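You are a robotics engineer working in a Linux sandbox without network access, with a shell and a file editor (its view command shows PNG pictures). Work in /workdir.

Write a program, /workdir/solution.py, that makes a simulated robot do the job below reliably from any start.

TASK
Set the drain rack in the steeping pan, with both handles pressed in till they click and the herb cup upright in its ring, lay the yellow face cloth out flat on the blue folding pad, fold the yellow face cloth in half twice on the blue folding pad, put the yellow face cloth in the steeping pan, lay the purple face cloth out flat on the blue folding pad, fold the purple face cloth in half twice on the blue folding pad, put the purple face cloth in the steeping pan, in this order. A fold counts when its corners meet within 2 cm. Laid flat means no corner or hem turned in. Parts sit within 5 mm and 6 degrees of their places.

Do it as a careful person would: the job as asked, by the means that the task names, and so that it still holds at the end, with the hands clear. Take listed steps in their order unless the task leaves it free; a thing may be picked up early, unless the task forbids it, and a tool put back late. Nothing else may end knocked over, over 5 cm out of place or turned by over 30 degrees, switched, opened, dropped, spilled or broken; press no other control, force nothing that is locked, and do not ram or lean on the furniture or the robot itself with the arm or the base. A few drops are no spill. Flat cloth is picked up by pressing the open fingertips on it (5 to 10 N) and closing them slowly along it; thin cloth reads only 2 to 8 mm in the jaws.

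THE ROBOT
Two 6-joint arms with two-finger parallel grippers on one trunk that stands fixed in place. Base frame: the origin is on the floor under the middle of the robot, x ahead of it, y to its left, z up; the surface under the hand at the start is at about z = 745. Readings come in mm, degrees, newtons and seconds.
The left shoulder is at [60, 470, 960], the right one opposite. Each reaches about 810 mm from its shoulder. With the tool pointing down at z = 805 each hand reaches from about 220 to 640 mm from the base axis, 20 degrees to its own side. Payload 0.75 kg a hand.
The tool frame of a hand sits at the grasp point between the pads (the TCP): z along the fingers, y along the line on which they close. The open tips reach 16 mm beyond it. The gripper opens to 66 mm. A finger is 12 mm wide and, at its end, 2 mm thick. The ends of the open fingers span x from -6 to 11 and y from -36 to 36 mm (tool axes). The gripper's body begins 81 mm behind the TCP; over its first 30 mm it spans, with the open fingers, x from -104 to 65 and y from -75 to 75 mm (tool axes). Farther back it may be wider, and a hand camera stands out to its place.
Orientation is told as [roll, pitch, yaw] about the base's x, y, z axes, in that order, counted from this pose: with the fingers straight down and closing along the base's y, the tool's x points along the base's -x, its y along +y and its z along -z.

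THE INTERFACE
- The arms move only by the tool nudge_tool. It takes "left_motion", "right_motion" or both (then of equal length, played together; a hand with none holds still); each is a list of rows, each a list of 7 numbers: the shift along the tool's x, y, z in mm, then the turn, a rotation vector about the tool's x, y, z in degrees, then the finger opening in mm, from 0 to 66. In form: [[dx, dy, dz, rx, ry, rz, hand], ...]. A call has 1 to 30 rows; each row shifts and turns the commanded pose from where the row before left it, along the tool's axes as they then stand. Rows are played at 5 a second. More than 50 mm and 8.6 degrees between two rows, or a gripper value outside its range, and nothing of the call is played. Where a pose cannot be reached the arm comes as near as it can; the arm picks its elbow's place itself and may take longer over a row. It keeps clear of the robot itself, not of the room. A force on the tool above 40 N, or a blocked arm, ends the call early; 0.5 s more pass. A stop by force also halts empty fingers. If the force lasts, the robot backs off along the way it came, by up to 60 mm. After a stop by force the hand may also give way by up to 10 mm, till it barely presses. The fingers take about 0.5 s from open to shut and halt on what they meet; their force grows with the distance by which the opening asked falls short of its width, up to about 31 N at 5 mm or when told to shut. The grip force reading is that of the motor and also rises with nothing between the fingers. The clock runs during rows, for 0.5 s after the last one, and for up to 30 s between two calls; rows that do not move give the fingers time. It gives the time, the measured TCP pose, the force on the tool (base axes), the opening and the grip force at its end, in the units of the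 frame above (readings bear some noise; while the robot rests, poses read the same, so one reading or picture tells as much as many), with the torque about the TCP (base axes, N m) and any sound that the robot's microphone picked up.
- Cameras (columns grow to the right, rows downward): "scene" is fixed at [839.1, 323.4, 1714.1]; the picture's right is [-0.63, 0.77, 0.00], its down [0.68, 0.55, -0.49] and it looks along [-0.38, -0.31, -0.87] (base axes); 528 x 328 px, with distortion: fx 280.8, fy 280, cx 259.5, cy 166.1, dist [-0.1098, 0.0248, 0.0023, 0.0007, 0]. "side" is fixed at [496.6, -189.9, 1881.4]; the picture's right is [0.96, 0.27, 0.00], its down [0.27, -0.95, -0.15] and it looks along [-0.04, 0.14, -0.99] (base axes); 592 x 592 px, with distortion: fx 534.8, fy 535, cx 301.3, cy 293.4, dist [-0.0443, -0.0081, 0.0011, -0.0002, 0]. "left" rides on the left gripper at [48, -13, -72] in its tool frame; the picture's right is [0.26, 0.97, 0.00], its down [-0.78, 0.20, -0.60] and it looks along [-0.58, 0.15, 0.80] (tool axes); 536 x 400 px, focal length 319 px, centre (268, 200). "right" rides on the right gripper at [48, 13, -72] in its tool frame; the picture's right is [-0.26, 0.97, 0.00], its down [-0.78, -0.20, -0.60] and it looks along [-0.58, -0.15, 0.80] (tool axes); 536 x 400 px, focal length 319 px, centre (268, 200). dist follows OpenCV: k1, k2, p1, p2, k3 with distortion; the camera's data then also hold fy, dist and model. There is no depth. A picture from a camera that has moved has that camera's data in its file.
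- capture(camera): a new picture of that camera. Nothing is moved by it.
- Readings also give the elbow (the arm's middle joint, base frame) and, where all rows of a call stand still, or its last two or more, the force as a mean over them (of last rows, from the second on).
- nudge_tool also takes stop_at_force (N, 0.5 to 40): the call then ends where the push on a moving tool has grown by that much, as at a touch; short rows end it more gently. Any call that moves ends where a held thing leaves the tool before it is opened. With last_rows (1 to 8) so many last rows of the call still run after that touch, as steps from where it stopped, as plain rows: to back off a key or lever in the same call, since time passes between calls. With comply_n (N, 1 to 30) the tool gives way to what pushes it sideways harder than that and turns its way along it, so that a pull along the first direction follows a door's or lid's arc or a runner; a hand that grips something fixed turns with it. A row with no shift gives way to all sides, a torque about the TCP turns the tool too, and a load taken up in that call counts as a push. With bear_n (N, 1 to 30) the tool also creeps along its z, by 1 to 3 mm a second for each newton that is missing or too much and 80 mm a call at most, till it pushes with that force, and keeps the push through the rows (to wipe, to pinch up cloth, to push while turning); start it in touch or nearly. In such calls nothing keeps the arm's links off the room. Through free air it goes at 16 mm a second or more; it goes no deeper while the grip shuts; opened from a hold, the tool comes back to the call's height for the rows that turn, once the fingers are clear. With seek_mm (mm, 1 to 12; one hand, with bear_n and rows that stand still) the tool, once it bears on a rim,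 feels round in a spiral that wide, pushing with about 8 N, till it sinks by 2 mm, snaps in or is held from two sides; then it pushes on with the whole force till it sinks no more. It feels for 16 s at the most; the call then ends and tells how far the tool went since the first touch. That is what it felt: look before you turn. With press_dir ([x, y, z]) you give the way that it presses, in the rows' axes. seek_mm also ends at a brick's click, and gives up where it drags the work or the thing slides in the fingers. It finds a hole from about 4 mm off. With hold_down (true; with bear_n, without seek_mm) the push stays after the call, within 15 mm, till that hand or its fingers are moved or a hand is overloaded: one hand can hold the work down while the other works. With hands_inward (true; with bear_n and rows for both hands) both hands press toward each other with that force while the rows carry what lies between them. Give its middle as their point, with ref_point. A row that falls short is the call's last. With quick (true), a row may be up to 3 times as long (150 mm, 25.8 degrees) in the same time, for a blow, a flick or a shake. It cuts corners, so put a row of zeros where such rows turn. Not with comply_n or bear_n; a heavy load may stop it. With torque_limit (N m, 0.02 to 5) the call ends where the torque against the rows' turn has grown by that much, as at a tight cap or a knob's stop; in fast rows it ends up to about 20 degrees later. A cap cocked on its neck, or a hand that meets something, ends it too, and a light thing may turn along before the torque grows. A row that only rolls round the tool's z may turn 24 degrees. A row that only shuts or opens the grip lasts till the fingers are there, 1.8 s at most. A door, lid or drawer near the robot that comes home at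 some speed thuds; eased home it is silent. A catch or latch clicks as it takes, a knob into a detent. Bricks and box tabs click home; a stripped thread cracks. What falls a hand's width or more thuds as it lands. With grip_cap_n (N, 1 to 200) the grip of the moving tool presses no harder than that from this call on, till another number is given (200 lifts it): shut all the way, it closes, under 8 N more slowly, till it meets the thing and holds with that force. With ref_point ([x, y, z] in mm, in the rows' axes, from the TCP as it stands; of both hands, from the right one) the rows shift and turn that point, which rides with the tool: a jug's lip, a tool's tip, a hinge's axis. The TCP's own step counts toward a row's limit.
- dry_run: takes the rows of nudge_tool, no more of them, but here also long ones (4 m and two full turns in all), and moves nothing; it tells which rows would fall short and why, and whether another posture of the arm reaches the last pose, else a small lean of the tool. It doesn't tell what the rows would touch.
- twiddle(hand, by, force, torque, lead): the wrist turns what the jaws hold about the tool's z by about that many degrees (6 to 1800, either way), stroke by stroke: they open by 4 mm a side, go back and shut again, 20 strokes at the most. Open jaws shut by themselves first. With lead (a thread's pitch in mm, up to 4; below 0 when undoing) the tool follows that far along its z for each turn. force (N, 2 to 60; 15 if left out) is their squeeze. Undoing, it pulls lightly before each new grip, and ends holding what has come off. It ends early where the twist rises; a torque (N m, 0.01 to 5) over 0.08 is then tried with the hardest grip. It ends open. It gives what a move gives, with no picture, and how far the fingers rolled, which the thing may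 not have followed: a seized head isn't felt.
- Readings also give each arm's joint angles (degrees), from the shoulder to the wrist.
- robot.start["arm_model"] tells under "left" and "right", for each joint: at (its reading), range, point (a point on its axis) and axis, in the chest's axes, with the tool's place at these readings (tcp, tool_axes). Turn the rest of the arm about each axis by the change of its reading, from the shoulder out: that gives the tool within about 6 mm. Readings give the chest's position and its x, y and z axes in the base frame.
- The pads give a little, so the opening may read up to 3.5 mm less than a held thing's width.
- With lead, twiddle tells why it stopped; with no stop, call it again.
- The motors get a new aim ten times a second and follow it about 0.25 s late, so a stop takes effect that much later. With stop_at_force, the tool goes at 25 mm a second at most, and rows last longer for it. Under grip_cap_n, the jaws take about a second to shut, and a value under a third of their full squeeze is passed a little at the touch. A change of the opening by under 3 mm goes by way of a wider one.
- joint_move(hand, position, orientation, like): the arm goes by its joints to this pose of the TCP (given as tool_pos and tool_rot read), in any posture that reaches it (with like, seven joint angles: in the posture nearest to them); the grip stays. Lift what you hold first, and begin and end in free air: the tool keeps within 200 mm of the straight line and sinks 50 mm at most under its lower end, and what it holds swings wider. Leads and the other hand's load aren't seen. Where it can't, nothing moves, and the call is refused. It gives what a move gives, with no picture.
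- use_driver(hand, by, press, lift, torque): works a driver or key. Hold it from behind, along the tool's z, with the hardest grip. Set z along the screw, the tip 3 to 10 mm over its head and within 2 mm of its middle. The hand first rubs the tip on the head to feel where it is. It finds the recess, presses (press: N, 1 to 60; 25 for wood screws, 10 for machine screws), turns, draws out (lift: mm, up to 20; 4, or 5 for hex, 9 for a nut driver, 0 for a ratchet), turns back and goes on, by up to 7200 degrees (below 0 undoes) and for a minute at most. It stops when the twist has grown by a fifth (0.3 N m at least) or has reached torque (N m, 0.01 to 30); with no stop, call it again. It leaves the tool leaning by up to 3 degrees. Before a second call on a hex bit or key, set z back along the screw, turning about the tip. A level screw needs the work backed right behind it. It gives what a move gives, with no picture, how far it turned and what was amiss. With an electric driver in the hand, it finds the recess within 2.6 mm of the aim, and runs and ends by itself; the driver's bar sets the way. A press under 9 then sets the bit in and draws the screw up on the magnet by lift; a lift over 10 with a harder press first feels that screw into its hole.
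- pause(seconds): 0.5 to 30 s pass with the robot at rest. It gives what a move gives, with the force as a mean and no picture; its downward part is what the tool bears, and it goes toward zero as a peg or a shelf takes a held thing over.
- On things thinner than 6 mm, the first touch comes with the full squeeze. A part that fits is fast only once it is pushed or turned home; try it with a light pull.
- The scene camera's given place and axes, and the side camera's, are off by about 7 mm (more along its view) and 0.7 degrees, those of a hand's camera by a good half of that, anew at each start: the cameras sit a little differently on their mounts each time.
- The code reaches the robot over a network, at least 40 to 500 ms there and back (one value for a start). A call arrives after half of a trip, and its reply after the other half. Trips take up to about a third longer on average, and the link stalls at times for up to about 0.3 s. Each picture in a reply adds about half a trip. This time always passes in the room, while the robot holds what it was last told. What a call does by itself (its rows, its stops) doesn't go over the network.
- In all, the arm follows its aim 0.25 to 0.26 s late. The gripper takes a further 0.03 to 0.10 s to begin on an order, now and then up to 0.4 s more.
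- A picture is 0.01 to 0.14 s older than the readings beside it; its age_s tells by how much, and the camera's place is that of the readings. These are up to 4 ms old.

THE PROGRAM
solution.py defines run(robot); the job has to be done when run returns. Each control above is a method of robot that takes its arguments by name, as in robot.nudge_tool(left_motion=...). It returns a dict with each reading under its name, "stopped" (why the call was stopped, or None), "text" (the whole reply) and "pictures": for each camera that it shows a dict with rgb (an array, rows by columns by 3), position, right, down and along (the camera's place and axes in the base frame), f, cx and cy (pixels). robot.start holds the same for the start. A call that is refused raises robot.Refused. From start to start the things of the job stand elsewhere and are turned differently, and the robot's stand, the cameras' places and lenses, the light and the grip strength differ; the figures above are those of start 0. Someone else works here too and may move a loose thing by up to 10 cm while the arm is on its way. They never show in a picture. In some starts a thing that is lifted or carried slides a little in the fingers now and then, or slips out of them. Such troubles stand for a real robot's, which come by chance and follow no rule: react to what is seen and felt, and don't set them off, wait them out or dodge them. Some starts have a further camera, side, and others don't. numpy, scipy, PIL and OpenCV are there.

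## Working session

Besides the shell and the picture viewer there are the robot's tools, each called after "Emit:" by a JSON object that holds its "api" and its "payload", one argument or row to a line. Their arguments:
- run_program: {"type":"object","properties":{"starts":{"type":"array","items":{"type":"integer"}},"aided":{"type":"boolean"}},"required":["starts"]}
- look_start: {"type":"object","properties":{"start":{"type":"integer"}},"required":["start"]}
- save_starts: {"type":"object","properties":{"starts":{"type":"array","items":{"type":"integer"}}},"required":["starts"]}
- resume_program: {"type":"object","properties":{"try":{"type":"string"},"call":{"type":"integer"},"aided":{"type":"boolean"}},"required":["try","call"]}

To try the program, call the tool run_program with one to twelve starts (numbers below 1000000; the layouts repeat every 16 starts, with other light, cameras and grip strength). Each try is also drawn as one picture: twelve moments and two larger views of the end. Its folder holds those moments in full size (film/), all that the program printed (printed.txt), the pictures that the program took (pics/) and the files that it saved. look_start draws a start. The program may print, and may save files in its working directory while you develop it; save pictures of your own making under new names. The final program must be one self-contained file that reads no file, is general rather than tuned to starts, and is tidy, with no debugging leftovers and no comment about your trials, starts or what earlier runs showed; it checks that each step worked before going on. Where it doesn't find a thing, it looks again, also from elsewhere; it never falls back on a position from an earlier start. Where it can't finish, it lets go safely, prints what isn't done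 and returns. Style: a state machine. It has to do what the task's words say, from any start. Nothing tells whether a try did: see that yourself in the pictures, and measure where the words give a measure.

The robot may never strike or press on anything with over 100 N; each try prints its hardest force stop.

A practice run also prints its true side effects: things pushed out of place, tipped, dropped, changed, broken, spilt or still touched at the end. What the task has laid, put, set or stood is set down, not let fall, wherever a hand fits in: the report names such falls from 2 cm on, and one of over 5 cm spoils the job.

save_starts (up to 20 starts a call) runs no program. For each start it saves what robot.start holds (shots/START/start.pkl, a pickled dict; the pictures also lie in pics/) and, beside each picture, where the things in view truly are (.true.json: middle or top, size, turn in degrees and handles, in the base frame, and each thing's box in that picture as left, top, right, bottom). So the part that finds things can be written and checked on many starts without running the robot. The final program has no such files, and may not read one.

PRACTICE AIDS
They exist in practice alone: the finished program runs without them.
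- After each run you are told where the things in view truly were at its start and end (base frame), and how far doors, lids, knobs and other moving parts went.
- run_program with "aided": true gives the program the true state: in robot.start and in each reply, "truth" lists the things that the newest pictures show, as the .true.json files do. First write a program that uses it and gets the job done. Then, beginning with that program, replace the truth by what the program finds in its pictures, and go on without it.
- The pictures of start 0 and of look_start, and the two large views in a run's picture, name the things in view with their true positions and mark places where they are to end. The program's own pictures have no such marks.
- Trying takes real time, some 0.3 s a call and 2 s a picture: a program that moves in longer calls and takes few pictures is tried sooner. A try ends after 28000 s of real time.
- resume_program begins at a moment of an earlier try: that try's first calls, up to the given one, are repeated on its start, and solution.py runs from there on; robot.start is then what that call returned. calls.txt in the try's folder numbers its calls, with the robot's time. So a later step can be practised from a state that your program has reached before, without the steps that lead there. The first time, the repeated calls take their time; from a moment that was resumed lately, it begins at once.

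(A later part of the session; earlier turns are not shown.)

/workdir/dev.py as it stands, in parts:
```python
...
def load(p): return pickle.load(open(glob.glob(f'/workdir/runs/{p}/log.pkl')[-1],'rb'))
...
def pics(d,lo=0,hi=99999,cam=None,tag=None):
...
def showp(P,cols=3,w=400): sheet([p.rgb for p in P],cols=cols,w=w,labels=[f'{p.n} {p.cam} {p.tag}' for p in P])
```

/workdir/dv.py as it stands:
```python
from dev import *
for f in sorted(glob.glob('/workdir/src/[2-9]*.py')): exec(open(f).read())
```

View /workdir/tmp/a.png

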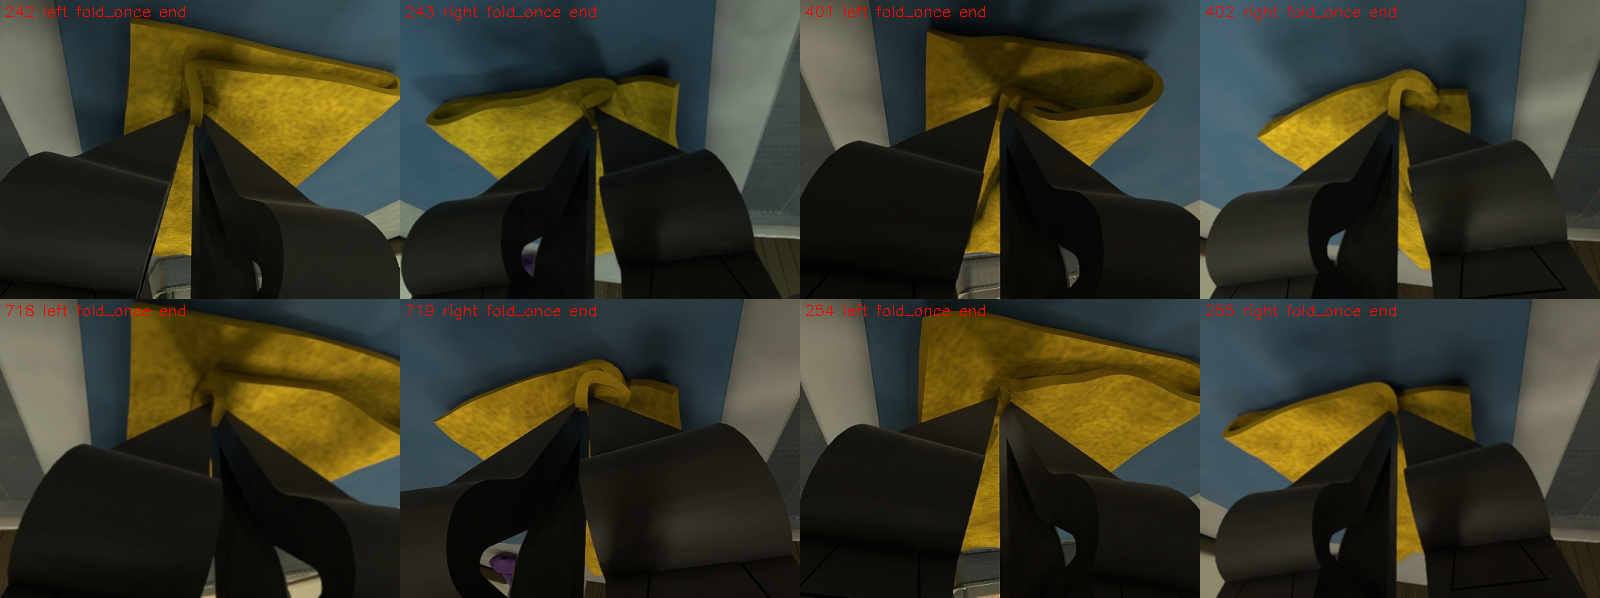

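```bash
cd /workdir; sed -n '1,/ASSEMBLED/p' runs/025_start70/dev.log | cut -c1-260 | tail -32; cat src/45_parts.py
```

```text
calib True 12 0.4 [509.8, 60.0, 749.3] [-0.3, -0.2, 53.2]
[[35.0, 36.0, 35.0, nan, 34.0, 36.0, 33.0, 34.0, 37.0, nan, 33.0, 32.0], [nan, nan, 20.0, 22.0, 2.0, 2.0, 2.0, nan, 2.0, nan, nan, nan]]
[0.5, -0.4, 0.2, -0.7, 1.7, 0.1, 0.4, -0.3, -0.6, -0.1, 0.1, -0.9, -0.4, -3.1, 3.4, -4.3, -0.2, -0.1, -0.1]
[-0.1, -0.2, -0.9, 0.8, 1.7, 2.3, -0.4, 0.3, -1.4, -0.0, 0.5, -0.4, -0.2, -1.4, 0.6, 13.5, -0.0, -0.1, 0.1]
> survey [29] t=48.4 real=48
[430.0, -158.0, 814.0] [312.0, -168.0, 814.0] [340.0, -358.0, 803.0] [543.4, -327.8, 749.0]
> fit_handle [41] t=65.1 real=68
SETBACK fit_handle the rack was moved
> survey [60] t=104.8 real=116
[312.0, -168.0, 814.0] [324.0, -328.0, 814.0] [338.0, -358.0, 803.0] [543.6, -327.8, 749.0]
> fit_handle [73] t=123.1 real=139
   slid [4.1, -0.6, -3.3] [-1.5, 2.0, -0.0]
   # 95 nudge_tool 164.4 None ['heard: snap']
> set_rack [98] t=169.2 real=200
rack [547.0, -329.1, 750.0] [-0.3, -0.1, 90.2] pan [547.0, -329.1, 750.0] [-0.3, -0.1, 90.2]
> fit_handle [121] t=215.2 real=263
SETBACK fit_handle the handle was moved
> survey [127] t=227.0 real=275
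[326.0, -328.0, 814.0] [338.0, -360.0, 803.0] [545.8, -328.2, 749.0]
> fit_handle [139] t=244.7 real=293
SETBACK fit_handle the handle was moved
   T drain  [549, -331, 765] y90 t0 | herb c [340, -361, 774] y-153 t0 | liftin [429, -331, 797] y64 t0 | liftin [491, -198, 780] y-127 t164 | steepi [547, -330, 770] y-90 t0
ASSEMBLED 149


# ---------------------------------------------------------------- seeing the handles, the cup and the pan

HANDLE_LENGTH, CUP_HEIGHT = 67.0, 58.0
KNOB = ((0.0, 8.8), (-0.4, 10.6), (-1.4, 12.2), (-3.0, 13.3), (-4.9, 13.6), (-16.5, 13.6))
SHANK = (((-17.0, 4.9), (-45.0, 4.9)), ((-45.0, 7.8), (-48.0, 7.8)), ((-48.0, 5.0), (-66.0, 5.0), (-67.0, 4.0)))
CUP = ((0.0, 18.0), (-CUP_HEIGHT, 18.0))
FINGER_OUTLINE = np.array([(x, y + flare, z) for x in (-8, 13) for y, z, flare in
                           ((-1, 19, 0), (4, 19, 0), (-1, -55, 0), (4, -55, 62))])


def finger_mask(picture):
    """The pixels of a hand's picture that its own fingers cover."""
    mask = np.zeros(picture.rgb.shape[:2], np.uint8)
    for side in (-1, 1):
        points = picture.tool.apply((FINGER_OUTLINE + vec(0, picture.opening / 2, 0)) * (1, side, 1))
        cv2.fillConvexPoly(mask, cv2.convexHull(np.clip(picture.project(points), -3000, 3000).astype(np.int32)), 1)
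    return mask > 0


def darkness(picture):
    return -np.log(cv2.GaussianBlur(picture.rgb.max(2).astype(np.float32), (0, 0), 0.7) + 8)


def blackness(picture):
    """Darkness that does not count where it has the colour of a cloth or of the cup."""
    smooth = cv2.GaussianBlur(picture.rgb, (0, 0), 1.0)
    coloured = np.max([likeness(smooth, colour) for colour in ("yellow", "purple", "green")], 0) > 0.2
    return np.where(coloured, np.minimum(darkness(picture), -4.8), darkness(picture))


def greenness(picture):
    return 0.3 * likeness(cv2.GaussianBlur(picture.rgb, (0, 0), 0.7), "green")


def contour(picture, pose, profiles):
    """For each convex piece of a round thing: points along its free outline, and the normals there in the picture."""
    hulls = []
    for profile in profiles:
        points = np.vstack([circle(UP * z, radius, 36) for z, radius in profile])
        corners = cv2.convexHull(picture.project(pose.apply(points)).astype(np.float32), returnPoints=False).ravel()
        loop = points[np.append(corners, corners[0])]
        along = np.append(0, np.cumsum(np.linalg.norm(np.diff(loop, axis=0), axis=1)))
        points = np.column_stack([np.interp(np.linspace(0, along[-1], 40, endpoint=False), along, column) for column in loop.T])
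        hulls.append((points, picture.project(pose.apply(points)).astype(np.float32)))
    result = []
    for points, pixels in hulls:
        normals = (np.roll(pixels, -1, 0) - np.roll(pixels, 1, 0)) @ np.array([[0, -1], [1, 0]])
        normals *= np.sign(((pixels - pixels.mean(0)) * normals).sum()) / np.linalg.norm(normals, axis=1, keepdims=True)
        free = [all(cv2.pointPolygonTest(other, tuple(map(float, pixel)), True) < -1 for _, other in hulls[1:]
                    if other is not pixels) or not result for pixel in pixels]
        result.append((points[free], normals[free]))
    return result


def fit_round(views, field, profiles, pose, reach):
    """The pose of a round thing's top that fits its outline best, and how well it does.

    A view is a picture and the frame that the pose is given in. The field is higher on the first piece than round it;
    further pieces only differ from their ground. Reach bounds three shifts and two tilts along the pose's axes.
    """
    fields = [np.where(finger_mask(picture), np.nan, field(picture)) for picture, _ in views]
    reach, pivot = vec(*reach), UP * -9.0
    random = np.random.default_rng(0)
    best, trials = np.zeros(5), random.uniform(-1, 1, (4 ** np.count_nonzero(reach) * 4 + 300, 5))

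    def poses(changes):
        spins = Rotation.from_rotvec(changes[:, 3:] * reach[3:] @ np.eye(2, 3), degrees=True).as_matrix()
        return pose.apply(changes[:, :3] * reach[:3] + pivot - spins @ pivot), pose.R @ spins

    for gap in (2.0, 1.4, 1.0, 0.7, 0.6, 0.6):
        trials[0] = best
        tops, axes = poses(trials)
        scores = -0.03 * ((trials * (reach > 0)) ** 2).sum(1)
        for (picture, frame), values in zip(views, fields):
            camera = frame.inverse() @ picture.pose
            across = max(gap * picture.K[0, 0] / norm(tops[0] - camera.p), 1.2)
            for piece, (points, normals) in enumerate(contour(picture, frame @ Pose(tops[0], axes[0]), profiles)):
                pixels = picture.project(tops[:, None] + points @ axes.transpose(0, 2, 1), camera)
                contrast = np.nan_to_num(sample(values, pixels - across * normals) - sample(values, pixels + across * normals))
                gains = 0.5 * np.tanh(np.abs(contrast) / 0.25) if piece else np.tanh(contrast / 0.5)
                scores = scores + gains.sum(1) / 40 / len(views)
                if piece == 0 and len(profiles) > 1:
                    values = cv2.fillConvexPoly(values.copy(), (pixels[0] + 3 * normals).astype(np.int32), np.nan)
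        elite = trials[np.argsort(-scores)[:max(12, len(trials) // 100)]]
        best = elite[0]
        trials = np.clip(random.multivariate_normal(best, np.cov(elite.T) + 1e-4 * np.eye(5), 400), -1, 1)
    return Pose(*(part[0] for part in poses(best[None]))), float(scores.max())


BENCH = Chart(vec(490, -220), vec(260, 480), 2.0)
RIM_Z = 795.0
RIM_INNER, RIM_OUTER = vec(107.0, 147.0), vec(115.5, 155.5)


def level_view(picture, field, chart, z):
    return sample(np.where(finger_mask(picture), np.nan, field(picture)), picture.project(chart.points(z)))


def moved(image, shift):
    """The image's values at each cell plus a shift in cells."""
    return cv2.warpAffine(image, np.array([[1, 0, shift[0]], [0, 1, shift[1]]], float), image.shape[::-1],
                          flags=cv2.INTER_LINEAR | cv2.WARP_INVERSE_MAP, borderValue=np.nan)


def spot_uprights(pictures, field, radius, z, count):
    """The places on the bench where the pictures agree best on a round thing at this height, with scores."""
    total, views = np.zeros(BENCH.xy.shape[:2]), np.zeros(BENCH.xy.shape[:2])
    for picture in pictures:
        view = level_view(picture, field, BENCH, z)
        inside, rim, outside = (np.array([moved(view, way) for way in circle(np.zeros(3), (radius + more) / BENCH.step, 16)])
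                                for more in (-3, -0.5, 6))
        rings = np.tanh((np.maximum(inside, rim) - outside) / 0.2)
        seen = np.isfinite(rings).sum(0) >= 14
        rings = np.nan_to_num(rings)
        total += seen * np.minimum(rings[:8], rings[8:]).mean(0)
        views += seen
    score = total / (views + 0.3) * (BENCH.xy[..., 0] > 270)
    found = []
    for _ in range(count):
        cell = np.unravel_index(np.argmax(score), score.shape)
        found.append((vec(*BENCH.xy[cell], z), float(score[cell])))
        score[np.linalg.norm(BENCH.xy - BENCH.xy[cell], axis=2) < 25] = -1
    return found


def spot_pan(pictures):
    """The pan's rough pose, from the light band of its rim, and how clearly that shows."""
    total, views = np.zeros(BENCH.xy.shape[:2], np.float32), np.zeros(BENCH.xy.shape[:2], np.float32)
    for picture in pictures:
        view = -level_view(picture, darkness, BENCH, RIM_Z)
        ridges = np.array([view - np.maximum(moved(view, way), moved(view, -way)) for way in circle(np.zeros(3), 3.5, 8)[:4]])
        total += np.nan_to_num(np.tanh(np.maximum(ridges.max(0), 0) / 0.1))
        views += np.isfinite(ridges).all(0)
    band = total / (views + 0.5)
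    band -= cv2.GaussianBlur(band, (0, 0), 6)
    rim = rectangle((RIM_INNER + RIM_OUTER) / 2, step=2, corner=15)[0]
    ranked = []
    for yaw in np.arange(0, 180, 2.0):
        kernel = np.zeros((201, 201), np.float32)
        cells = (100 + rim @ turn(UP * yaw).T / BENCH.step).round().astype(int)
        kernel[cells[:, 1], cells[:, 0]] = 1
        _, score, _, cell = cv2.minMaxLoc(cv2.filter2D(band, -1, kernel / kernel.sum(), borderType=cv2.BORDER_CONSTANT))
        ranked.append((score, yaw, cell))
    score, yaw, cell = max(ranked)
    return Pose(vec(*BENCH.place(cell), PAD_Z), turn(UP * yaw)), score


def fit_pan(pictures, pan, reach=6.0):
    """The pan's pose, with its origin on its floor, from both edges of its rim; also how clearly they show."""
    inner, outward = rectangle(RIM_INNER, RIM_Z - PAD_Z, 6, 15)
    outer = inner + outward * (RIM_OUTER - RIM_INNER)[0]
    offsets = np.arange(-reach - 8, reach + 8.1, 0.25)
    for _ in range(2):
        gains = np.zeros((len(inner), len(offsets)))
        for picture in pictures:
            light = -np.where(finger_mask(picture), np.nan, darkness(picture))
            facing = ((inner - pan.inverse().apply(picture.pose.p)) * outward).sum(1) > 30
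            for edge, sign in ((inner, facing[:, None]), (outer, facing[:, None] - 1.0)):
                line = sample(light, picture.project(pan.apply(edge[:, None] + offsets[:, None] * outward[:, None])))
                gains[:, 4:-4] += np.nan_to_num(np.tanh(sign * (line[:, 8:] - line[:, :-8]) / 0.2))
        lever = np.column_stack([outward[:, :2], np.cross(inner, outward)[:, 2] / 150])
        best = np.zeros(3)
        for span in (reach, reach / 5):
            trials = best + np.stack(np.meshgrid(*[np.linspace(-span, span, 13)] * 3), -1).reshape(-1, 3)
            columns = np.clip((trials @ lever.T - offsets[0]) / 0.25, 0, len(offsets) - 1).round().astype(int)
            scores = gains[np.arange(len(inner)), columns].mean(1)
            best = trials[np.argmax(scores)]
        pan = pan @ Pose(vec(*best[:2], 0), turn(UP * math.degrees(best[2] / 150)))
    return pan, float(scores.max()) / len(pictures)
```

```bash
cd /workdir; cat src/30_rack_vision.py src/40_calib.py
```

```text
# ---------------------------------------------------------------- seeing the rack

RACK_HALF = vec(105.0, 145.0)
PLATE_Z = 10.0
HOLE_COUNT = (14, 13)
HOLE_PITCH = vec(13.54, 13.83)
SOCKETS = (vec(0.0, -120.0, 32.0), vec(0.0, 120.0, 32.0))
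RING = vec(66.0, -116.0, 22.0)


def sample(image, pixels):
    """Interpolated image values at pixel positions; NaN outside the image."""
    pixels = np.asarray(pixels, np.float32)
    flat = pixels.reshape(-1, 2)
    count = len(flat)
    flat = np.resize(flat, (count // 1024 * 1024 + 1024, 2)).reshape(-1, 1024, 2)
    values = cv2.remap(np.asarray(image, np.float32), flat, None, cv2.INTER_LINEAR, borderValue=(np.nan,) * 4)
    return values.reshape((-1,) + image.shape[2:])[:count].reshape(pixels.shape[:-1] + image.shape[2:])


def dark_dots(picture):
    """Centres of the small dark spots on bright ground, and that ground's brightness."""
    grey = picture.rgb[..., :2].mean(2).astype(np.float32)
    ground = cv2.morphologyEx(cv2.GaussianBlur(grey, (0, 0), 0.8), cv2.MORPH_CLOSE,
                              cv2.getStructuringElement(cv2.MORPH_ELLIPSE, (25, 25)))
    depth = 1 - grey / np.maximum(ground, 1)
    count, labels, stats, _ = cv2.connectedComponentsWithStats(((depth > 0.3) & (ground > 70)).astype(np.uint8))
    keep = [i for i in range(1, count)
            if 4 <= stats[i, 4] <= 500 and stats[i, 4] > 0.42 * stats[i, 2] * stats[i, 3]]
    if not keep:
        return np.zeros((0, 2)), grey
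    centres = ndimage.center_of_mass(np.clip(depth - 0.25, 0, 0.25), labels, keep)
    return np.array(centres)[:, ::-1], grey


def grow_lattice(flat):
    """Whole-number grid places for those points of a plane that lie on the rack's hole grid."""
    pitch = HOLE_PITCH.mean()
    gaps = np.linalg.norm(flat[:, None] - flat[None], axis=2)
    near = (gaps > 0.6 * pitch) & (gaps < 1.3 * pitch)
    best = (np.zeros(0, int), np.zeros((0, 2)))
    for seed in np.argsort(-(gaps < 2.4 * pitch).sum(1) * (near.sum(1) >= 4))[:40:5]:
        if seed in best[0]:
            continue
        steps = flat[np.argsort(gaps[seed])[1:7]] - flat[seed]
        across = [s for s in steps[1:] if abs(unit(s) @ unit(steps[0])) < 0.5]
        if not across:
            continue
        a, b = steps[0], across[0]
        b = b if a[0] * b[1] - a[1] * b[0] > 0 else -b
        places = (flat - flat[seed]) @ np.linalg.inv(np.array([a, b]))
        for span in (1.5, 2.5, 4.5, 7.5, 14, 14):
            whole = np.round(places)
            fits = (np.abs(places - whole).max(1) < (0.25 if span < 3 else 0.12)) & (np.abs(whole).max(1) < span)
            mapping = cv2.findHomography(flat[fits], whole[fits])[0] if fits.sum() >= 6 else None
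            if mapping is None:
                break
            places = cv2.perspectiveTransform(flat[None], mapping)[0]
        else:
            fits &= (np.abs(whole[:, None] - whole[None, fits]).max(2) == 1).sum(1) >= 3
            if fits.sum() > len(best[0]):
                best = (np.flatnonzero(fits), whole[fits])
    return best


def hole_points(places):
    xy = (places - (np.array(HOLE_COUNT) - 1) / 2) * HOLE_PITCH
    return np.column_stack([xy, np.full(len(xy), PLATE_Z)])


def circle(centre, radius, count=24):
    angles = np.linspace(0, 2 * np.pi, count, endpoint=False)
    return centre + radius * np.column_stack([np.cos(angles), np.sin(angles), np.zeros(count)])


def rectangle(half, z=0.0, step=10.0, corner=0.0):
    """Points along a rectangle's sides, and their outward normals."""
    points, normals = [], []
    for axis in (0, 1):
        along = np.arange(0.5 * step, half[1 - axis] - corner, step)
        for side in (-1, 1):
            for t in np.concatenate([-along[::-1], along]):
                points.append(vec(side * half[0], t, z) if axis == 0 else vec(t, side * half[1], z))
                normals.append(side * np.eye(3)[axis])
    return np.array(points), np.array(normals)


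def locate_rack(picture, height, expected=None, trust=5.0):
    """The pose of the rack, standing at about this height, from its holes; None if too few are seen.

    Where only some holes show, several poses fit them; one near the expected pose gets a start of trust.
    """
    dots, grey = dark_dots(picture)
    if len(dots) < 25:
        return None
    flat = picture.at_height(dots, height + PLATE_Z)[:, :2]
    chosen, places = grow_lattice(flat)
    lined_up = ((places[:, None] == places[None]).sum(1) >= 2).all(1)
    dots, places = dots[chosen[lined_up]], places[lined_up]
    if len(dots) < 25:
        return None
    grey = np.where(picture.rgb.max(2) < 45, np.nan, cv2.GaussianBlur(grey, (0, 0), 0.7))
    rim, outward = rectangle(RACK_HALF, PLATE_Z, corner=12)
    ring_of_places = np.array([(i, j) for i in range(-1, HOLE_COUNT[0] + 1) for j in range(-1, HOLE_COUNT[1] + 1)])
    is_hole = ((ring_of_places >= 0) & (ring_of_places < HOLE_COUNT)).all(1)
    cells = hole_points(ring_of_places)
    ranked = []
    for quarter in range(2):
        turned = places @ np.linalg.matrix_power(np.array([[0, 1], [-1, 0]]), quarter)
        turned = turned - turned.min(0)
        slack = (np.array(HOLE_COUNT) - 1 - turned.max(0)).astype(int)
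        if (slack < 0).any():
            continue
        _, r, t = cv2.solvePnP(hole_points(turned), dots, picture.K, picture.dist, flags=cv2.SOLVEPNP_SQPNP)
        r, t = cv2.solvePnPRefineLM(hole_points(turned), dots, picture.K, picture.dist, r, t)
        base = picture.pose @ Pose(t.ravel(), cv2.Rodrigues(r)[0])
        white = np.nanmedian(sample(grey, picture.project(base.apply(hole_points(turned + 0.5)))))
        for i in range(slack[0] + 1):
            for j in range(slack[1] + 1):
                pose = base @ Pose(-np.append(vec(i, j) * HOLE_PITCH, 0), np.eye(3))

                def shade(points):
                    return sample(grey, picture.project(pose.apply(points))) / white

                holed = np.clip(shade(cells + vec(4.5, 4.5, 0)) - shade(cells), 0, 0.4) - 0.2
                inner, outer = shade(rim - 3 * outward), shade(rim + 4 * outward)
                score = np.nansum(np.where(is_hole, holed, -holed - 0.2)) * 2
                score += np.nansum(np.clip(inner - outer, -0.3, 0.3)) + np.nansum(np.minimum(inner - 0.6, 0))
                if expected is not None:
                    off = np.abs(turned_like(pose, expected).apply(SOCKETS) - expected.apply(SOCKETS))[:, :2]
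                    score += trust * math.exp(-(np.linalg.norm(off, axis=1).min() / 8) ** 2)
                ranked.append((score, len(ranked), pose))
    return max(ranked)[2] if ranked else None


HALF_TURN = Pose(np.zeros(3), turn(180 * UP))


def turned_like(rack, other):
    """Of the two poses that the rack's holes allow, the one nearer to another."""
    return rack if rack.R[:, 0] @ other.R[:, 0] > 0 else rack @ HALF_TURN


def ring_relief(picture, rack):
    """How much shading there is where the rack would have its ring; NaN if that place is hidden."""
    grey = picture.rgb[..., :2].mean(2)
    spots = np.vstack([circle(RING - UP * drop, radius) for radius in (12, 16, 20) for drop in (0, 6)])
    shades = sample(grey, picture.project(rack.apply(spots)))
    if np.isnan(shades).any() or shades.min() < 45:
        return np.nan
    return float(shades.std() / shades.mean())


# ---------------------------------------------------------------- calibration

CALIBRATION_VIEWS = ((380, 10, 0, 0), (230, 0, 0, -65), (390, 45, 60, 0), (390, 15, 60, 60), (390, 45, -35, 60), (300, 42, -65, 30))


def fingertip_pixels(hand, pictures):
    """Where the two open fingertips end in a hand's pictures, or None without a bright ground behind them."""
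    bright = np.max([picture.rgb[..., :2].mean(2) for picture in pictures], 0).astype(np.float32)
    tips = []
    for side in (-1, 1):
        u, v = pictures[0].project(FINGER_TIP * (1, side, 1), hand.mount).round().astype(int)
        crop = cv2.resize(bright[v - 45:v + 45, u - 45:u + 45], None, fx=4, fy=4)
        low, high = np.percentile(crop, [8, 90])
        if high < 1.6 * low:
            return None
        rows, columns = np.nonzero(largest(crop < low + 0.3 * (high - low)))
        lead = -0.45 * side * columns - 0.9 * rows
        foremost = lead > lead.max() - 1.5
        tips.append((vec(columns[foremost].mean(), rows[foremost].mean()) + 0.5) / 4 + (u - 45.5, v - 45.5))
    return np.array(tips)


def fit_arms(hands, sights, tips):
    """Both arms' errors that best explain the sights, and the misfit that is left.

    A sight is (hand, picture, rack as seen from the camera, number of the rack's place).
    """
    size = len(ERROR_SPREAD)
    guesses = {}
    for _, picture, seen, place in sights:
        guess = picture.pose @ seen
        guesses.setdefault(place, Pose(vec(*guess.p[:2], PAD_Z), turn(UP * bearing(guess.R[:, 0]))))
    both_tips = FINGER_TIP * np.array([[1, -1, 1], [1, 1, 1]])
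    known = {}

    def racks_seen(hand, errors):
        key = (hand.side, errors.tobytes())
        if key not in known:
            mount = true_mount(hand.mount, errors)
            known[key] = {index: true_tool(hand.shoulder, picture.reading, errors) @ mount @ seen
                          for index, (who, picture, seen, _) in enumerate(sights) if who is hand}
        return known[key]

    def misfits(x):
        errors = dict(zip(hands, x[:2 * size].reshape(2, size)))
        changes = x[2 * size:].reshape(-1, 6)
        racks = {place: guess @ Pose(change[:3], turn(change[3:])) for (place, guess), change in zip(guesses.items(), changes)}
        found = [racks_seen(hand, errors[hand])[index] for index, (hand, *_) in enumerate(sights)]
        wanted = [racks[sight[3]] for sight in sights]
        parts = [np.array([a.p - b.p for a, b in zip(found, wanted)]) / 0.4,
                 rotvec(np.array([a.R @ b.R.T for a, b in zip(found, wanted)])) / 0.1,
                 changes / vec(200, 200, 1.0, 0.5, 0.5, 30)]
        parts += [(sights[0][1].project(both_tips, true_mount(hand.mount, errors[hand])) - pixels) / 1.5
                  for hand, pixels in tips.items()]
        parts += [errors[hand] / ERROR_SPREAD for hand in hands]
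        return np.concatenate([part.ravel() for part in parts])

    start = np.zeros(2 * size + 6 * len(guesses))
    fit = least_squares(misfits, start, method="lm", max_nfev=6 * (len(start) + 1), ftol=1e-3)
    misses = np.linalg.norm(fit.fun[:6 * len(sights)].reshape(2, -1, 3), axis=(0, 2))
    return 2 * fit.cost, dict(zip(hands, fit.x[:2 * size].reshape(2, size))), misses


def calibrate(hands, sights):
    """Set the arms' errors from sights of the rack, which may have been moved once; False if they don't agree."""
    tips = {hand: fingertip_pixels(hand, [picture for who, picture, _ in sights if who is hand]) for hand in hands}
    tips = {hand: pixels for hand, pixels in tips.items() if pixels is not None}
    best = fit_arms(hands, [sight + (0,) for sight in sights], tips)
    if best[0] > 250:
        worst = int(np.argmax(best[2]))
        trials = [[sight + (0,) for index, sight in enumerate(sights) if index != worst]]
        trials += [[sight + (index >= moved,) for index, sight in enumerate(sights)] for moved in range(1, len(sights))]
        for trial in trials:
            best = min(best, fit_arms(hands, trial, tips), key=lambda fit: fit[0])
            if best[0] < 150:
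                break
    if best[0] > 600:
        return False
    for hand in hands:
        hand.errors = best[1][hand]
    for hand, picture, _ in sights:
        picture.tool = true_tool(hand.shoulder, picture.reading, hand.errors)
        picture.pose = picture.tool @ true_mount(hand.mount, hand.errors)
    return True


def parked(hand):
    """A pose high at the hand's own side, clear of the pad and of the cameras' views."""
    point = vec(300, hand.sign * 330, 1060)
    return Pose(point, hand.aim(point, 15))


def gather_sights(body, hand, rack):
    """Look at the rack from several sides; gives the sights and the rack's last pose."""
    sights = []
    for distance, lean, toward, twist in CALIBRATION_VIEWS:
        target = vec(*rack.p[:2], PAD_Z + PLATE_Z)
        body.go(hand, hand.viewpoint(target, distance, lean, -hand.sign * toward, -hand.sign * twist), speed=200, spin=36)
        picture = body.look(hand)
        seen = locate_rack(picture, PAD_Z)
        if seen is not None:
            rack = turned_like(seen, rack)
            sights.append((hand, picture, picture.pose.inverse() @ rack))
    return sights, rack
```

```bash
cd /workdir; ./py - <<'E'
from dv import *
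P=pics('025_start70',41,62)
for p in P: print(p.n,p.cam,p.e['hands']['right']['p'].round(),round(p.e['hands']['right']['opening']),[(t['name'][:5],[int(x) for x in t['centre']],t['tilt']) for t in p.e['truth'] if t['name'] in('drain rack','lifting handle')])
showp(P[2:8]+pics('025_start70',122,127)[:2],4,400)
E
sed -n 52,61p runs/025_start70/calls.txt | cut -c1-150; grep -l "rack was moved" runs/*/dev.log
```

```text
41 right [ 460. -466. 1028.] 66 [('drain', [514, 58, 765], 0), ('lifti', [316, -169, 782], 0), ('lifti', [431, -162, 782], 0)]
43 right [ 416. -153.  939.] 66 [('drain', [514, 58, 765], 0), ('lifti', [316, -169, 782], 0), ('lifti', [431, -162, 782], 0)]
45 right [ 425. -162.  846.] 50 [('drain', [514, 58, 765], 0), ('lifti', [316, -169, 782], 0), ('lifti', [431, -162, 782], 0)]
50 right [ 430. -162.  816.] 50 [('drain', [514, 58, 765], 0), ('lifti', [316, -169, 782], 0), ('lifti', [431, -162, 782], 0)]
53 right [ 370. -119.  921.] 26 [('drain', [514, 58, 765], 0), ('lifti', [316, -169, 782], 0), ('lifti', [374, -119, 888], 2)]
55 right [414. 130. 867.] 26 [('drain', [514, 58, 765], 0), ('lifti', [316, -169, 782], 0), ('lifti', [419, 131, 835], 2)]
52 87.6 s nudge_tool
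53 87.8 s capture
54 92.3 s nudge_tool
55 92.6 s capture
56 94.0 s nudge_tool
57 98.6 s nudge_tool
58 101.4 s nudge_tool
59 103.0 s nudge_tool
60 104.8 s nudge_tool
61 105.8 s nudge_tool
runs/008_start0/dev.log
runs/008_start2/dev.log
runs/008_start3/dev.log
runs/008_start4/dev.log
runs/022_start29/dev.log
runs/022_start31/dev.log
runs/024_start49/dev.log
runs/025_start70/dev.log
```

View /workdir/tmp/a.png

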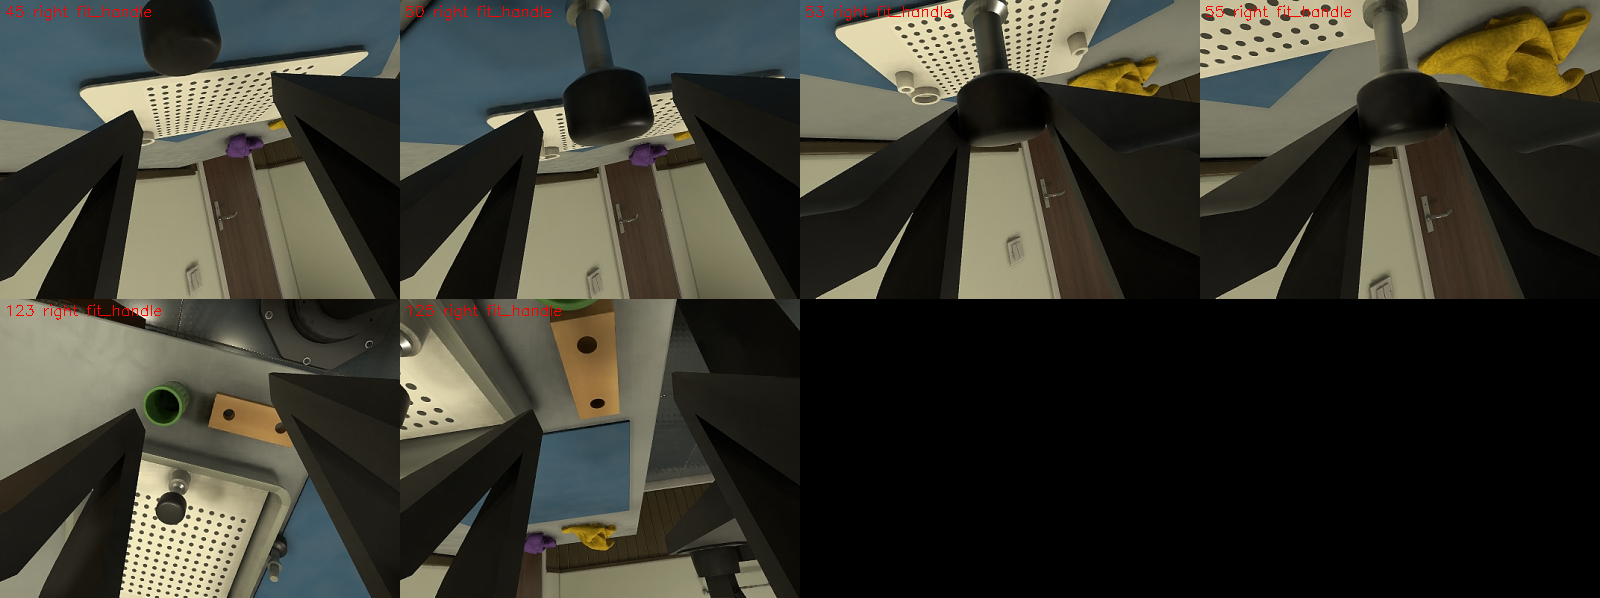

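```bash
cd /workdir; for d in runs/02[1-5]_start*; do r=$(sed -n '1,/ASSEMBLED/p' $d/dev.log | grep -E "SETBACK|left the tool|pop|thud|slid|   # .*(force|block)" | sed -e 's/nudge_tool//' -e 's/SETBACK//' | cut -c1-75 | tr -s ' ' | tr '\n' ';' | cut -c1-520); [ -n "$r" ] && echo "${d#runs/}: $r"; done
```

```text
021_start12:  fit_handle no loose handle was seen; fit_handle no loose handle was seen; fit_handle no loose handle was seen;
021_start16:  slid [2.3, -0.2, -1.7] [0.4, -0.5, -0.0]; slid [1.4, 0.1, 0.8] [-0.4, 12.8, -0.0]; fit_cup the herb cup was moved;
021_start19:  slid [1.4, -0.1, -1.5] [-0.3, 0.3, -0.0];
021_start20:  slid [-1.6, -0.1, 0.8] [-0.7, -4.7, 0.0];
021_start22:  fit_cup the herb cup was moved;
021_start23:  slid [0.9, -0.2, -9.9] [0.1, -1.0, 0.0];
022_start26:  slid [0.6, -0.2, -0.4] [-0.2, 0.3, -0.0];
022_start28:  fit_handle no loose handle was seen; fit_handle no loose handle was seen; fit_handle no loose handle was seen;
022_start29:  # 71 104.6 None ['heard: pop']; set_rack the rack does not sit in the pan; set_rack the rack was moved; set_rack the rack was moved;
022_start30:  slid [1.3, -0.1, -7.7] [-0.3, -2.2, -0.0];
022_start31:  slid [-1.0, 0.4, -3.7] [-1.0, -1.1, 0.0]; # 116 182.4 stopped in row 6 (right hand): the force on the tool passed; fit_cup the rack was moved;
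023_start36:  slid [0.9, -0.0, 0.4] [-0.7, -1.6, 0.0];
023_start37:  fit_cup the herb cup was moved;
023_start38:  slid [-0.9, -0.1, -3.7] [0.1, -0.4, -0.0];
023_start39:  slid [2.7, -0.4, -1.4] [-0.5, 0.4, -0.0];
023_start40:  slid [0.6, 0.4, -4.2] [-0.9, -1.1, 0.0];
023_start46:  slid [-0.4, 0.1, -0.3] [0.3, 6.3, 0.0];
024_start48:  slid [1.0, -0.8, -0.2] [-0.3, -0.2, -0.0];
024_start49:  fit_handle the rack was moved; slid [4.7, -0.0, -1.9] [-0.1, 2.8, 0.0];
024_start51:  slid [0.8, -0.4, -1.9] [-0.5, -0.7, -0.0];
024_start53:  fit_cup the herb cup was moved;
024_start54:  slid [8.0, -0.8, -2.8] [-0.1, 2.1, 0.0];
024_start55:  slid [1.0, 0.4, -0.5] [0.3, -0.3, -0.0]; slid [3.3, -0.1, -2.8] [-0.0, 1.5, 0.0];
024_start56:  slid [1.2, -0.1, -0.3] [-0.0, -1.3, 0.0]; slid [0.3, -0.2, 0.5] [-1.2, 7.0, -0.0];
024_start57:  slid [4.2, -0.3, -1.8] [0.1, -0.8, 0.0]; slid [2.1, -0.0, -0.5] [-0.6, 10.6, -0.0]; slid [1.0, -0.0, -1.1] [0.5, -0.6, -0.0];
024_start58:  slid [2.0, -0.4, -1.3] [-0.9, 3.8, 0.0];
025_start61:  # 72 112.5 None ['heard: pop']; slid [1.4, 0.4, -4.4] [-0.1, 8.4, 0.0]; slid [3.1, 0.7, 2.9] [0.4, 19.2, 0.0]; set_rack the handle did not click; slid [-2.7, 0.1, -10.0] [0.5, -1.8, 0.0]; fit_handle the handle did not click; fit_handle the handle is no longer where it was seen;
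025_start63:  slid [2.4, -0.6, -1.9] [0.5, -0.4, -0.0]; # 121 189.7 stopped in row 10 (right hand): the force on the tool passe; slid [0.4, -0.2, 5.6] [0.3, -0.1, 0.0]; slid [-12.1, 0.1, -11.8] [-0.7, -45.0, 0.0];
025_start65:  slid [0.7, -0.1, -0.6] [0.0, -1.5, 0.0];
025_start67:  slid [-0.2, -0.3, -8.6] [0.6, 2.4, -0.0];
025_start68:  slid [-0.4, -1.5, -0.7] [0.2, -4.1, 0.0]; set_rack the rack does not sit in the pan; slid [-1.8, -1.2, -0.8] [-1.8, -2.3, 0.0]; fit_cup the herb cup was moved; fit_cup the herb cup was not seen;
025_start69:  slid [1.6, 0.2, -1.2] [-0.2, 0.1, -0.0];
025_start70:  fit_handle the rack was moved; slid [4.1, -0.6, -3.3] [-1.5, 2.0, -0.0]; fit_handle the handle was moved; fit_handle the handle was moved;
025_start71:  slid [0.8, -0.9, -0.8] [0.6, -0.7, -0.0];
```

```bash
cd /workdir; sed -n '1,/ASSEMBLED/p' runs/025_start61/dev.log | cut -c1-200 | sed -n 5,22p; ./py - <<'E'
from dv import *
P=pics('025_start61',48,110,['right'])
for p in P:
    h=p.e['hands']['right']
    if 'survey' not in p.tag: print(p.n,p.tag[:5],h['p'].round(),round(h['opening']),[(t['name'][:2],[int(x) for x in t['centre']],t['tilt']) for t in p.e['truth'] if t['name'] in('drain rack','lifting handle')])
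E
```

```text
> survey [29] t=44.1 real=45
[298.0, -228.0, 814.0] [292.0, -428.0, 814.0] [298.0, -486.0, 803.0] [496.6, -378.0, 749.0]
> fit_handle [41] t=59.0 real=65
   # 56 nudge_tool 84.0 None ['heard: snap']
> set_rack [59] t=88.3 real=105
   # 72 nudge_tool 112.5 None ['heard: pop']
   slid [1.4, 0.4, -4.4] [-0.1, 8.4, 0.0]
   slid [3.1, 0.7, 2.9] [0.4, 19.2, 0.0]
SETBACK set_rack the handle did not click
> survey [102] t=155.6 real=196
[292.0, -428.0, 814.0] [288.0, -458.0, 814.0] [298.0, -488.0, 803.0] [496.8, -378.0, 749.0]
> fit_handle [114] t=171.9 real=217
   slid [-2.7, 0.1, -10.0] [0.5, -1.8, 0.0]
SETBACK fit_handle the handle did not click
> survey [144] t=217.9 real=283
[290.0, -458.0, 814.0] [366.0, 170.0, 814.0] [298.0, -488.0, 803.0] [496.4, -378.0, 749.0]
> fit_handle [156] t=232.2 real=304
SETBACK fit_handle the handle is no longer where it was seen
50 fit_h [ 378. -117.  934.] 27 [('dr', [499, -21, 765], 0), ('li', [291, -430, 778], 0), ('li', [375, -120, 902], 0)]
52 fit_h [401. -82. 871.] 26 [('dr', [499, -21, 765], 0), ('li', [291, -430, 778], 0), ('li', [397, -85, 839], 0)]
62 set_r [ 501. -393. 1029.] 48 [('dr', [499, -21, 765], 0), ('li', [291, -430, 778], 0), ('li', [397, -84, 797], 0)]
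64 set_r [ 430. -319. 1022.] 48 [('dr', [499, -21, 765], 0), ('li', [291, -430, 778], 0), ('li', [397, -84, 797], 0)]
66 set_r [373. -95. 981.] 48 [('dr', [499, -21, 765], 0), ('li', [291, -430, 778], 0), ('li', [397, -84, 797], 0)]
68 set_r [396. -80. 857.] 48 [('dr', [499, -21, 765], 0), ('li', [291, -430, 778], 0), ('li', [397, -84, 797], 0)]
74 set_r [ 495. -141.  972.] 27 [('dr', [497, -27, 765], 0), ('li', [291, -430, 778], 0), ('li', [495, -145, 939], 5)]
76 set_r [398. -90. 871.] 27 [('dr', [497, -27, 765], 0), ('li', [291, -430, 778], 0), ('li', [397, -93, 838], 5)]
83 set_r [398. -93. 891.] 27 [('dr', [497, -27, 765], 0), ('li', [291, -430, 778], 0), ('li', [394, -92, 859], 14)]
85 set_r [397. -93. 869.] 27 [('dr', [497, -27, 765], 0), ('li', [291, -430, 778], 0), ('li', [393, -92, 837], 14)]
```

```bash
cd /workdir; ./py - <<'E'
from dv import *
Q=pics('025_start61',66,68)+pics('025_start61',74,74)+pics('025_start61',83,85)
P=pics('022_start29',60,76)
for p in P:
    h=p.e['hands']['right']
    print(p.n,p.tag[:5],h['p'].round(),round(h['opening']),[(t['name'][:2],[int(x) for x in t['centre']],t['tilt'],t['yaw']) for t in p.e['truth'] if t['name'] in('drain rack','lifting handle')])
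showp(Q+P[-4:-1],4,400)
for r in ('025_start61','022_start29','023_start45','021_start13'):
    p=[p for p in pics(r,55,90,None,'set_rack')][3]; h=p.e['hands']['right']; print(r,p.n,h['p'].round(),h['R'][:,2].round(2),h['R'][:,1].round(2),[(t['name'][:2],[int(x) for x in t['centre']],t['yaw']) for t in p.e['truth'] if t['name'] in('drain rack',)])
print([t for t in p.e['truth'] if t['name'] in('drain rack','lifting handle')][:2])
E
```

```text
62 set_r [ 505. -394. 1028.] 48 [('dr', [500, -20, 765], 0, -58.0), ('li', [291, -430, 778], 0, 173.0), ('li', [398, -83, 797], 0, -172.0)]
64 set_r [ 431. -320. 1021.] 48 [('dr', [500, -20, 765], 0, -58.0), ('li', [291, -430, 778], 0, 173.0), ('li', [398, -83, 797], 0, -172.0)]
66 set_r [371. -97. 983.] 48 [('dr', [500, -20, 765], 0, -58.0), ('li', [291, -430, 778], 0, 173.0), ('li', [398, -83, 797], 0, -172.0)]
68 set_r [398. -80. 857.] 48 [('dr', [500, -20, 765], 0, -58.0), ('li', [291, -430, 778], 0, 173.0), ('li', [398, -83, 797], 0, -172.0)]
72 set_r [ 379. -375.  914.] 27 [('dr', [496, -27, 765], 0, -57.0), ('li', [291, -430, 778], 0, 173.0), ('li', [376, -377, 883], 5, 157.0)]
025_start61 68 [396. -80. 857.] [ 0.  0. -1.] [-0.85 -0.52 -0.  ] [('dr', [499, -21, 765], -58.0)]
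022_start29 68 [398. -80. 857.] [ 0.01  0.   -1.  ] [-0.85 -0.53 -0.01] [('dr', [500, -20, 765], -58.0)]
023_start45 67 [396. -81. 858.] [ 0.  0. -1.] [-0.85 -0.53 -0.  ] [('dr', [499, -21, 765], -58.0)]
021_start13 68 [395. -82. 857.] [-0. -0. -1.] [-0.85 -0.53  0.  ] [('dr', [499, -21, 765], -58.0)]
[{'name': 'drain rack', 'centre': [499.0, -21.0, 765.0], 'size': [210.0, 290.0, 32.0], 'yaw': -58.0, 'tilt': 0, 'foot_top_z': [749.0, 781.0]}, {'name': 'lifting handle', 'centre': [291.0, -430.0, 778.0], 'size': [28.0, 28.0, 67.0], 'yaw': 173.0, 'tilt': 0, 'foot_top_z': [745.0, 812.0]}]
```

View /workdir/tmp/a.png

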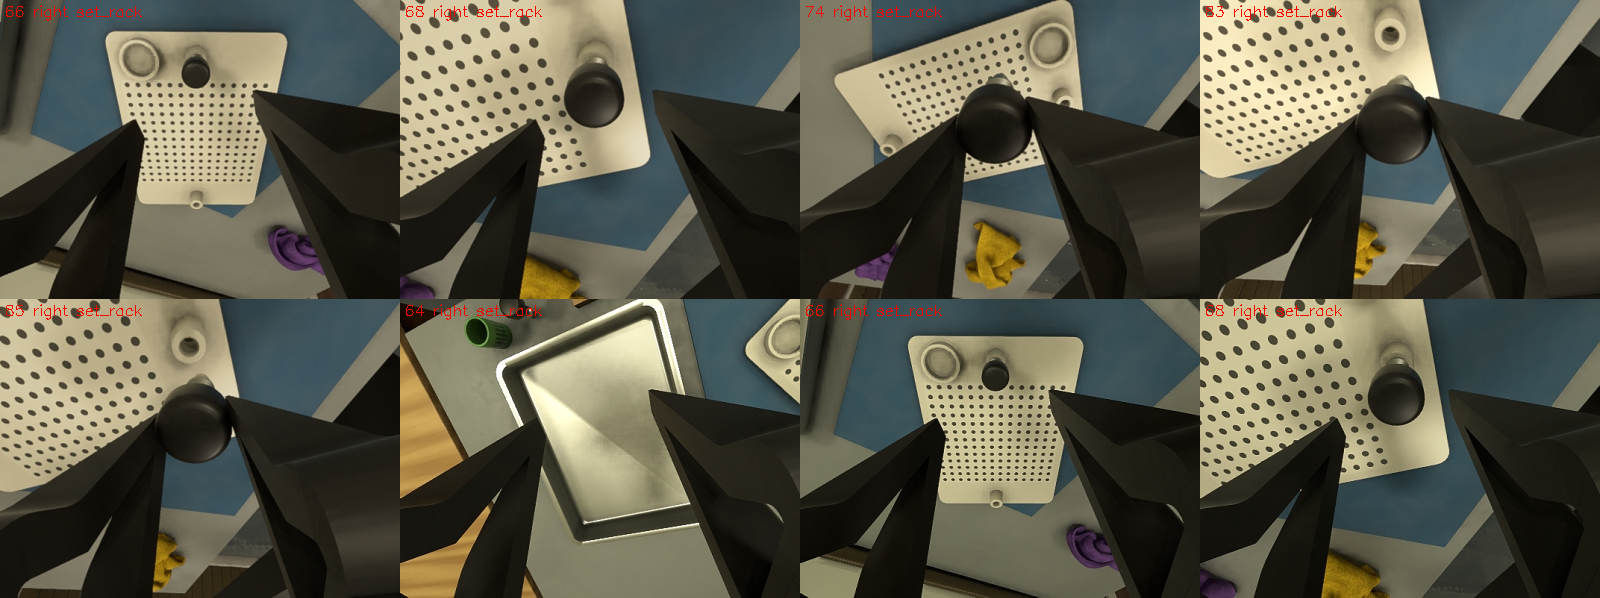

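```bash
cd /workdir; cat > tmp/a1.py <<'E'
from dv import *
for r in sorted(glob.glob('/workdir/runs/02[345]_start*'),key=lambda r:int(r.split('start')[1])%16):
    r=r.split('/')[-1]; s=r[9:]
    fs=sorted(glob.glob(f'/workdir/runs/{r}/P/*.pkl'))[:75]; E=[pickle.load(open(f,'rb')) for f in fs]
    out=f"L{int(s)%16:<2} {s}"
    for tag,k in(('fit_handle',1),('set_rack',3)):
        e=[e for e in E if e['tag']==tag]
        if len(e)>k: R=e[k]['hands']['right']['R']; out+=f" {tag[:3]} {np.degrees(np.arccos(-R[2,2])):.0f}"
    e=[e for e in E if e['tag']=='fit_cup']
    if len(e)>1: out+=f" cup {np.degrees(np.arccos(-e[1]['hands']['right']['R'][2,2])):.0f}"
    print(out,end=' | ')
E
timeout 100 ./py tmp/a1.py; echo; sed -n '1,/ASSEMBLED/p' runs/025_start63/dev.log | cut -c1-220 | sed -n 9,20p;  sed -n '1,/ASSEMBLED/p' runs/025_start68/dev.log | cut -c1-220 | sed -n 9,32p; ./py - <<'E'
import json
for t in json.load(open('/workdir/shots/6/pics/000_side.true.json')) if 1 else []: print(str(t)[:230])
E
```

```text
L0  48 fit 15 set 15 cup 15 | L0  64 fit 15 set 15 cup 15 | L1  65 fit 15 set 0 cup 15 | L1  49 fit 15 set 0 cup 10 | L2  50 fit 15 set 0 cup 11 | L2  66 fit 15 set 0 cup 16 | L3  51 fit 14 set 5 cup 20 | L3  67 fit 15 set 5 cup 15 | L4  52 fit 25 set 35 cup 25 | L4  68 fit 25 set 40 cup 20 | L4  36 fit 25 set 35 cup 26 | L5  69 fit 15 set 10 cup 30 | L5  37 fit 15 set 10 cup 30 | L5  53 fit 15 set 10 cup 30 | L6  70 fit 44 set 44 | L6  38 fit 44 set 45 cup 30 | L6  54 fit 45 set 45 cup 36 | L7  39 fit 15 set 5 cup 15 | L7  71 fit 15 set 10 cup 15 | L7  55 fit 15 set 5 cup 15 | L8  40 fit 25 set 25 cup 15 | L8  56 fit 25 set 25 cup 15 | L9  41 fit 40 set 45 cup 31 | L9  57 fit 40 set 44 cup 30 | L10 58 fit 20 set 45 cup 15 | L10 42 fit 20 set 45 cup 16 | L11 59 fit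 15 set 20 cup 15 | L11 43 fit 15 set 20 cup 15 | L12 44 fit 15 set 15 cup 25 | L12 60 fit 15 set 15 cup 25 | L13 45 fit 15 set 0 cup 16 | L13 61 fit 16 set 0 | L14 46 fit 15 set 0 cup 15 | L14 62 fit 15 set 0 cup 15 | L15 63 fit 15 set 0 cup 31 | L15 47 fit 15 set 0 cup 30 | 
   # 59 nudge_tool 84.5 None ['heard: snap']
> set_rack [62] t=88.9 real=110
rack [545.6, -338.7, 748.4] [0.2, -0.0, 88.9] pan [545.6, -338.7, 748.4] [0.2, -0.0, 88.9]
> fit_handle [83] t=127.5 real=160
   # 100 nudge_tool 156.2 None ['heard: snap']
> fit_cup [103] t=160.6 real=209
   # 121 nudge_tool 189.7 stopped in row 10 (right hand): the force on the tool passed its limit at 40 N (the readings are from after the stop); the commanded pose is now the measured one []
   slid [0.4, -0.2, 5.6] [0.3, -0.1, 0.0]
   slid [-12.1, 0.1, -11.8] [-0.7, -45.0, 0.0]
   T drain  [548, -330, 765] y90 t0 | herb c [594, -293, 776] y133 t90 | liftin [428, -330, 797] y54 t0 | liftin [668, -330, 797] y-110 t0 | steepi [546, -330, 770] y-90 t0
ASSEMBLED 149
   # 64 nudge_tool 116.5 None ['heard: snap']
> set_rack [65] t=118.4 real=141
SETBACK set_rack the rack does not sit in the pan
> survey [90] t=169.9 real=197
[324.0, -40.0, 814.0] [284.0, -344.0, 803.0] [505.6, -282.6, 749.0]
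> set_rack [102] t=187.0 real=219
rack [514.2, -286.4, 747.3] [0.3, -0.7, 91.4] pan [514.2, -286.4, 747.3] [0.3, -0.7, 91.4]
> fit_handle [124] t=230.4 real=272
   slid [-1.8, -1.2, -0.8] [-1.8, -2.3, 0.0]
   # 144 nudge_tool 267.3 None ['heard: snap']
> fit_cup [147] t=272.4 real=327
SETBACK fit_cup the herb cup was moved
> survey [154] t=285.2 real=341
None [511.8, -281.6, 749.0]
> fit_cup [166] t=302.9 real=361
SETBACK fit_cup the herb cup was not seen
   T drain  [512, -284, 765] y91 t0 | herb c [264, -404, 774] y6 t0 | liftin [632, -282, 797] y-21 t0 | liftin [392, -286, 797] y44 t0 | steepi [510, -286, 770] y-89 t0
ASSEMBLED 172
time_s
things
```

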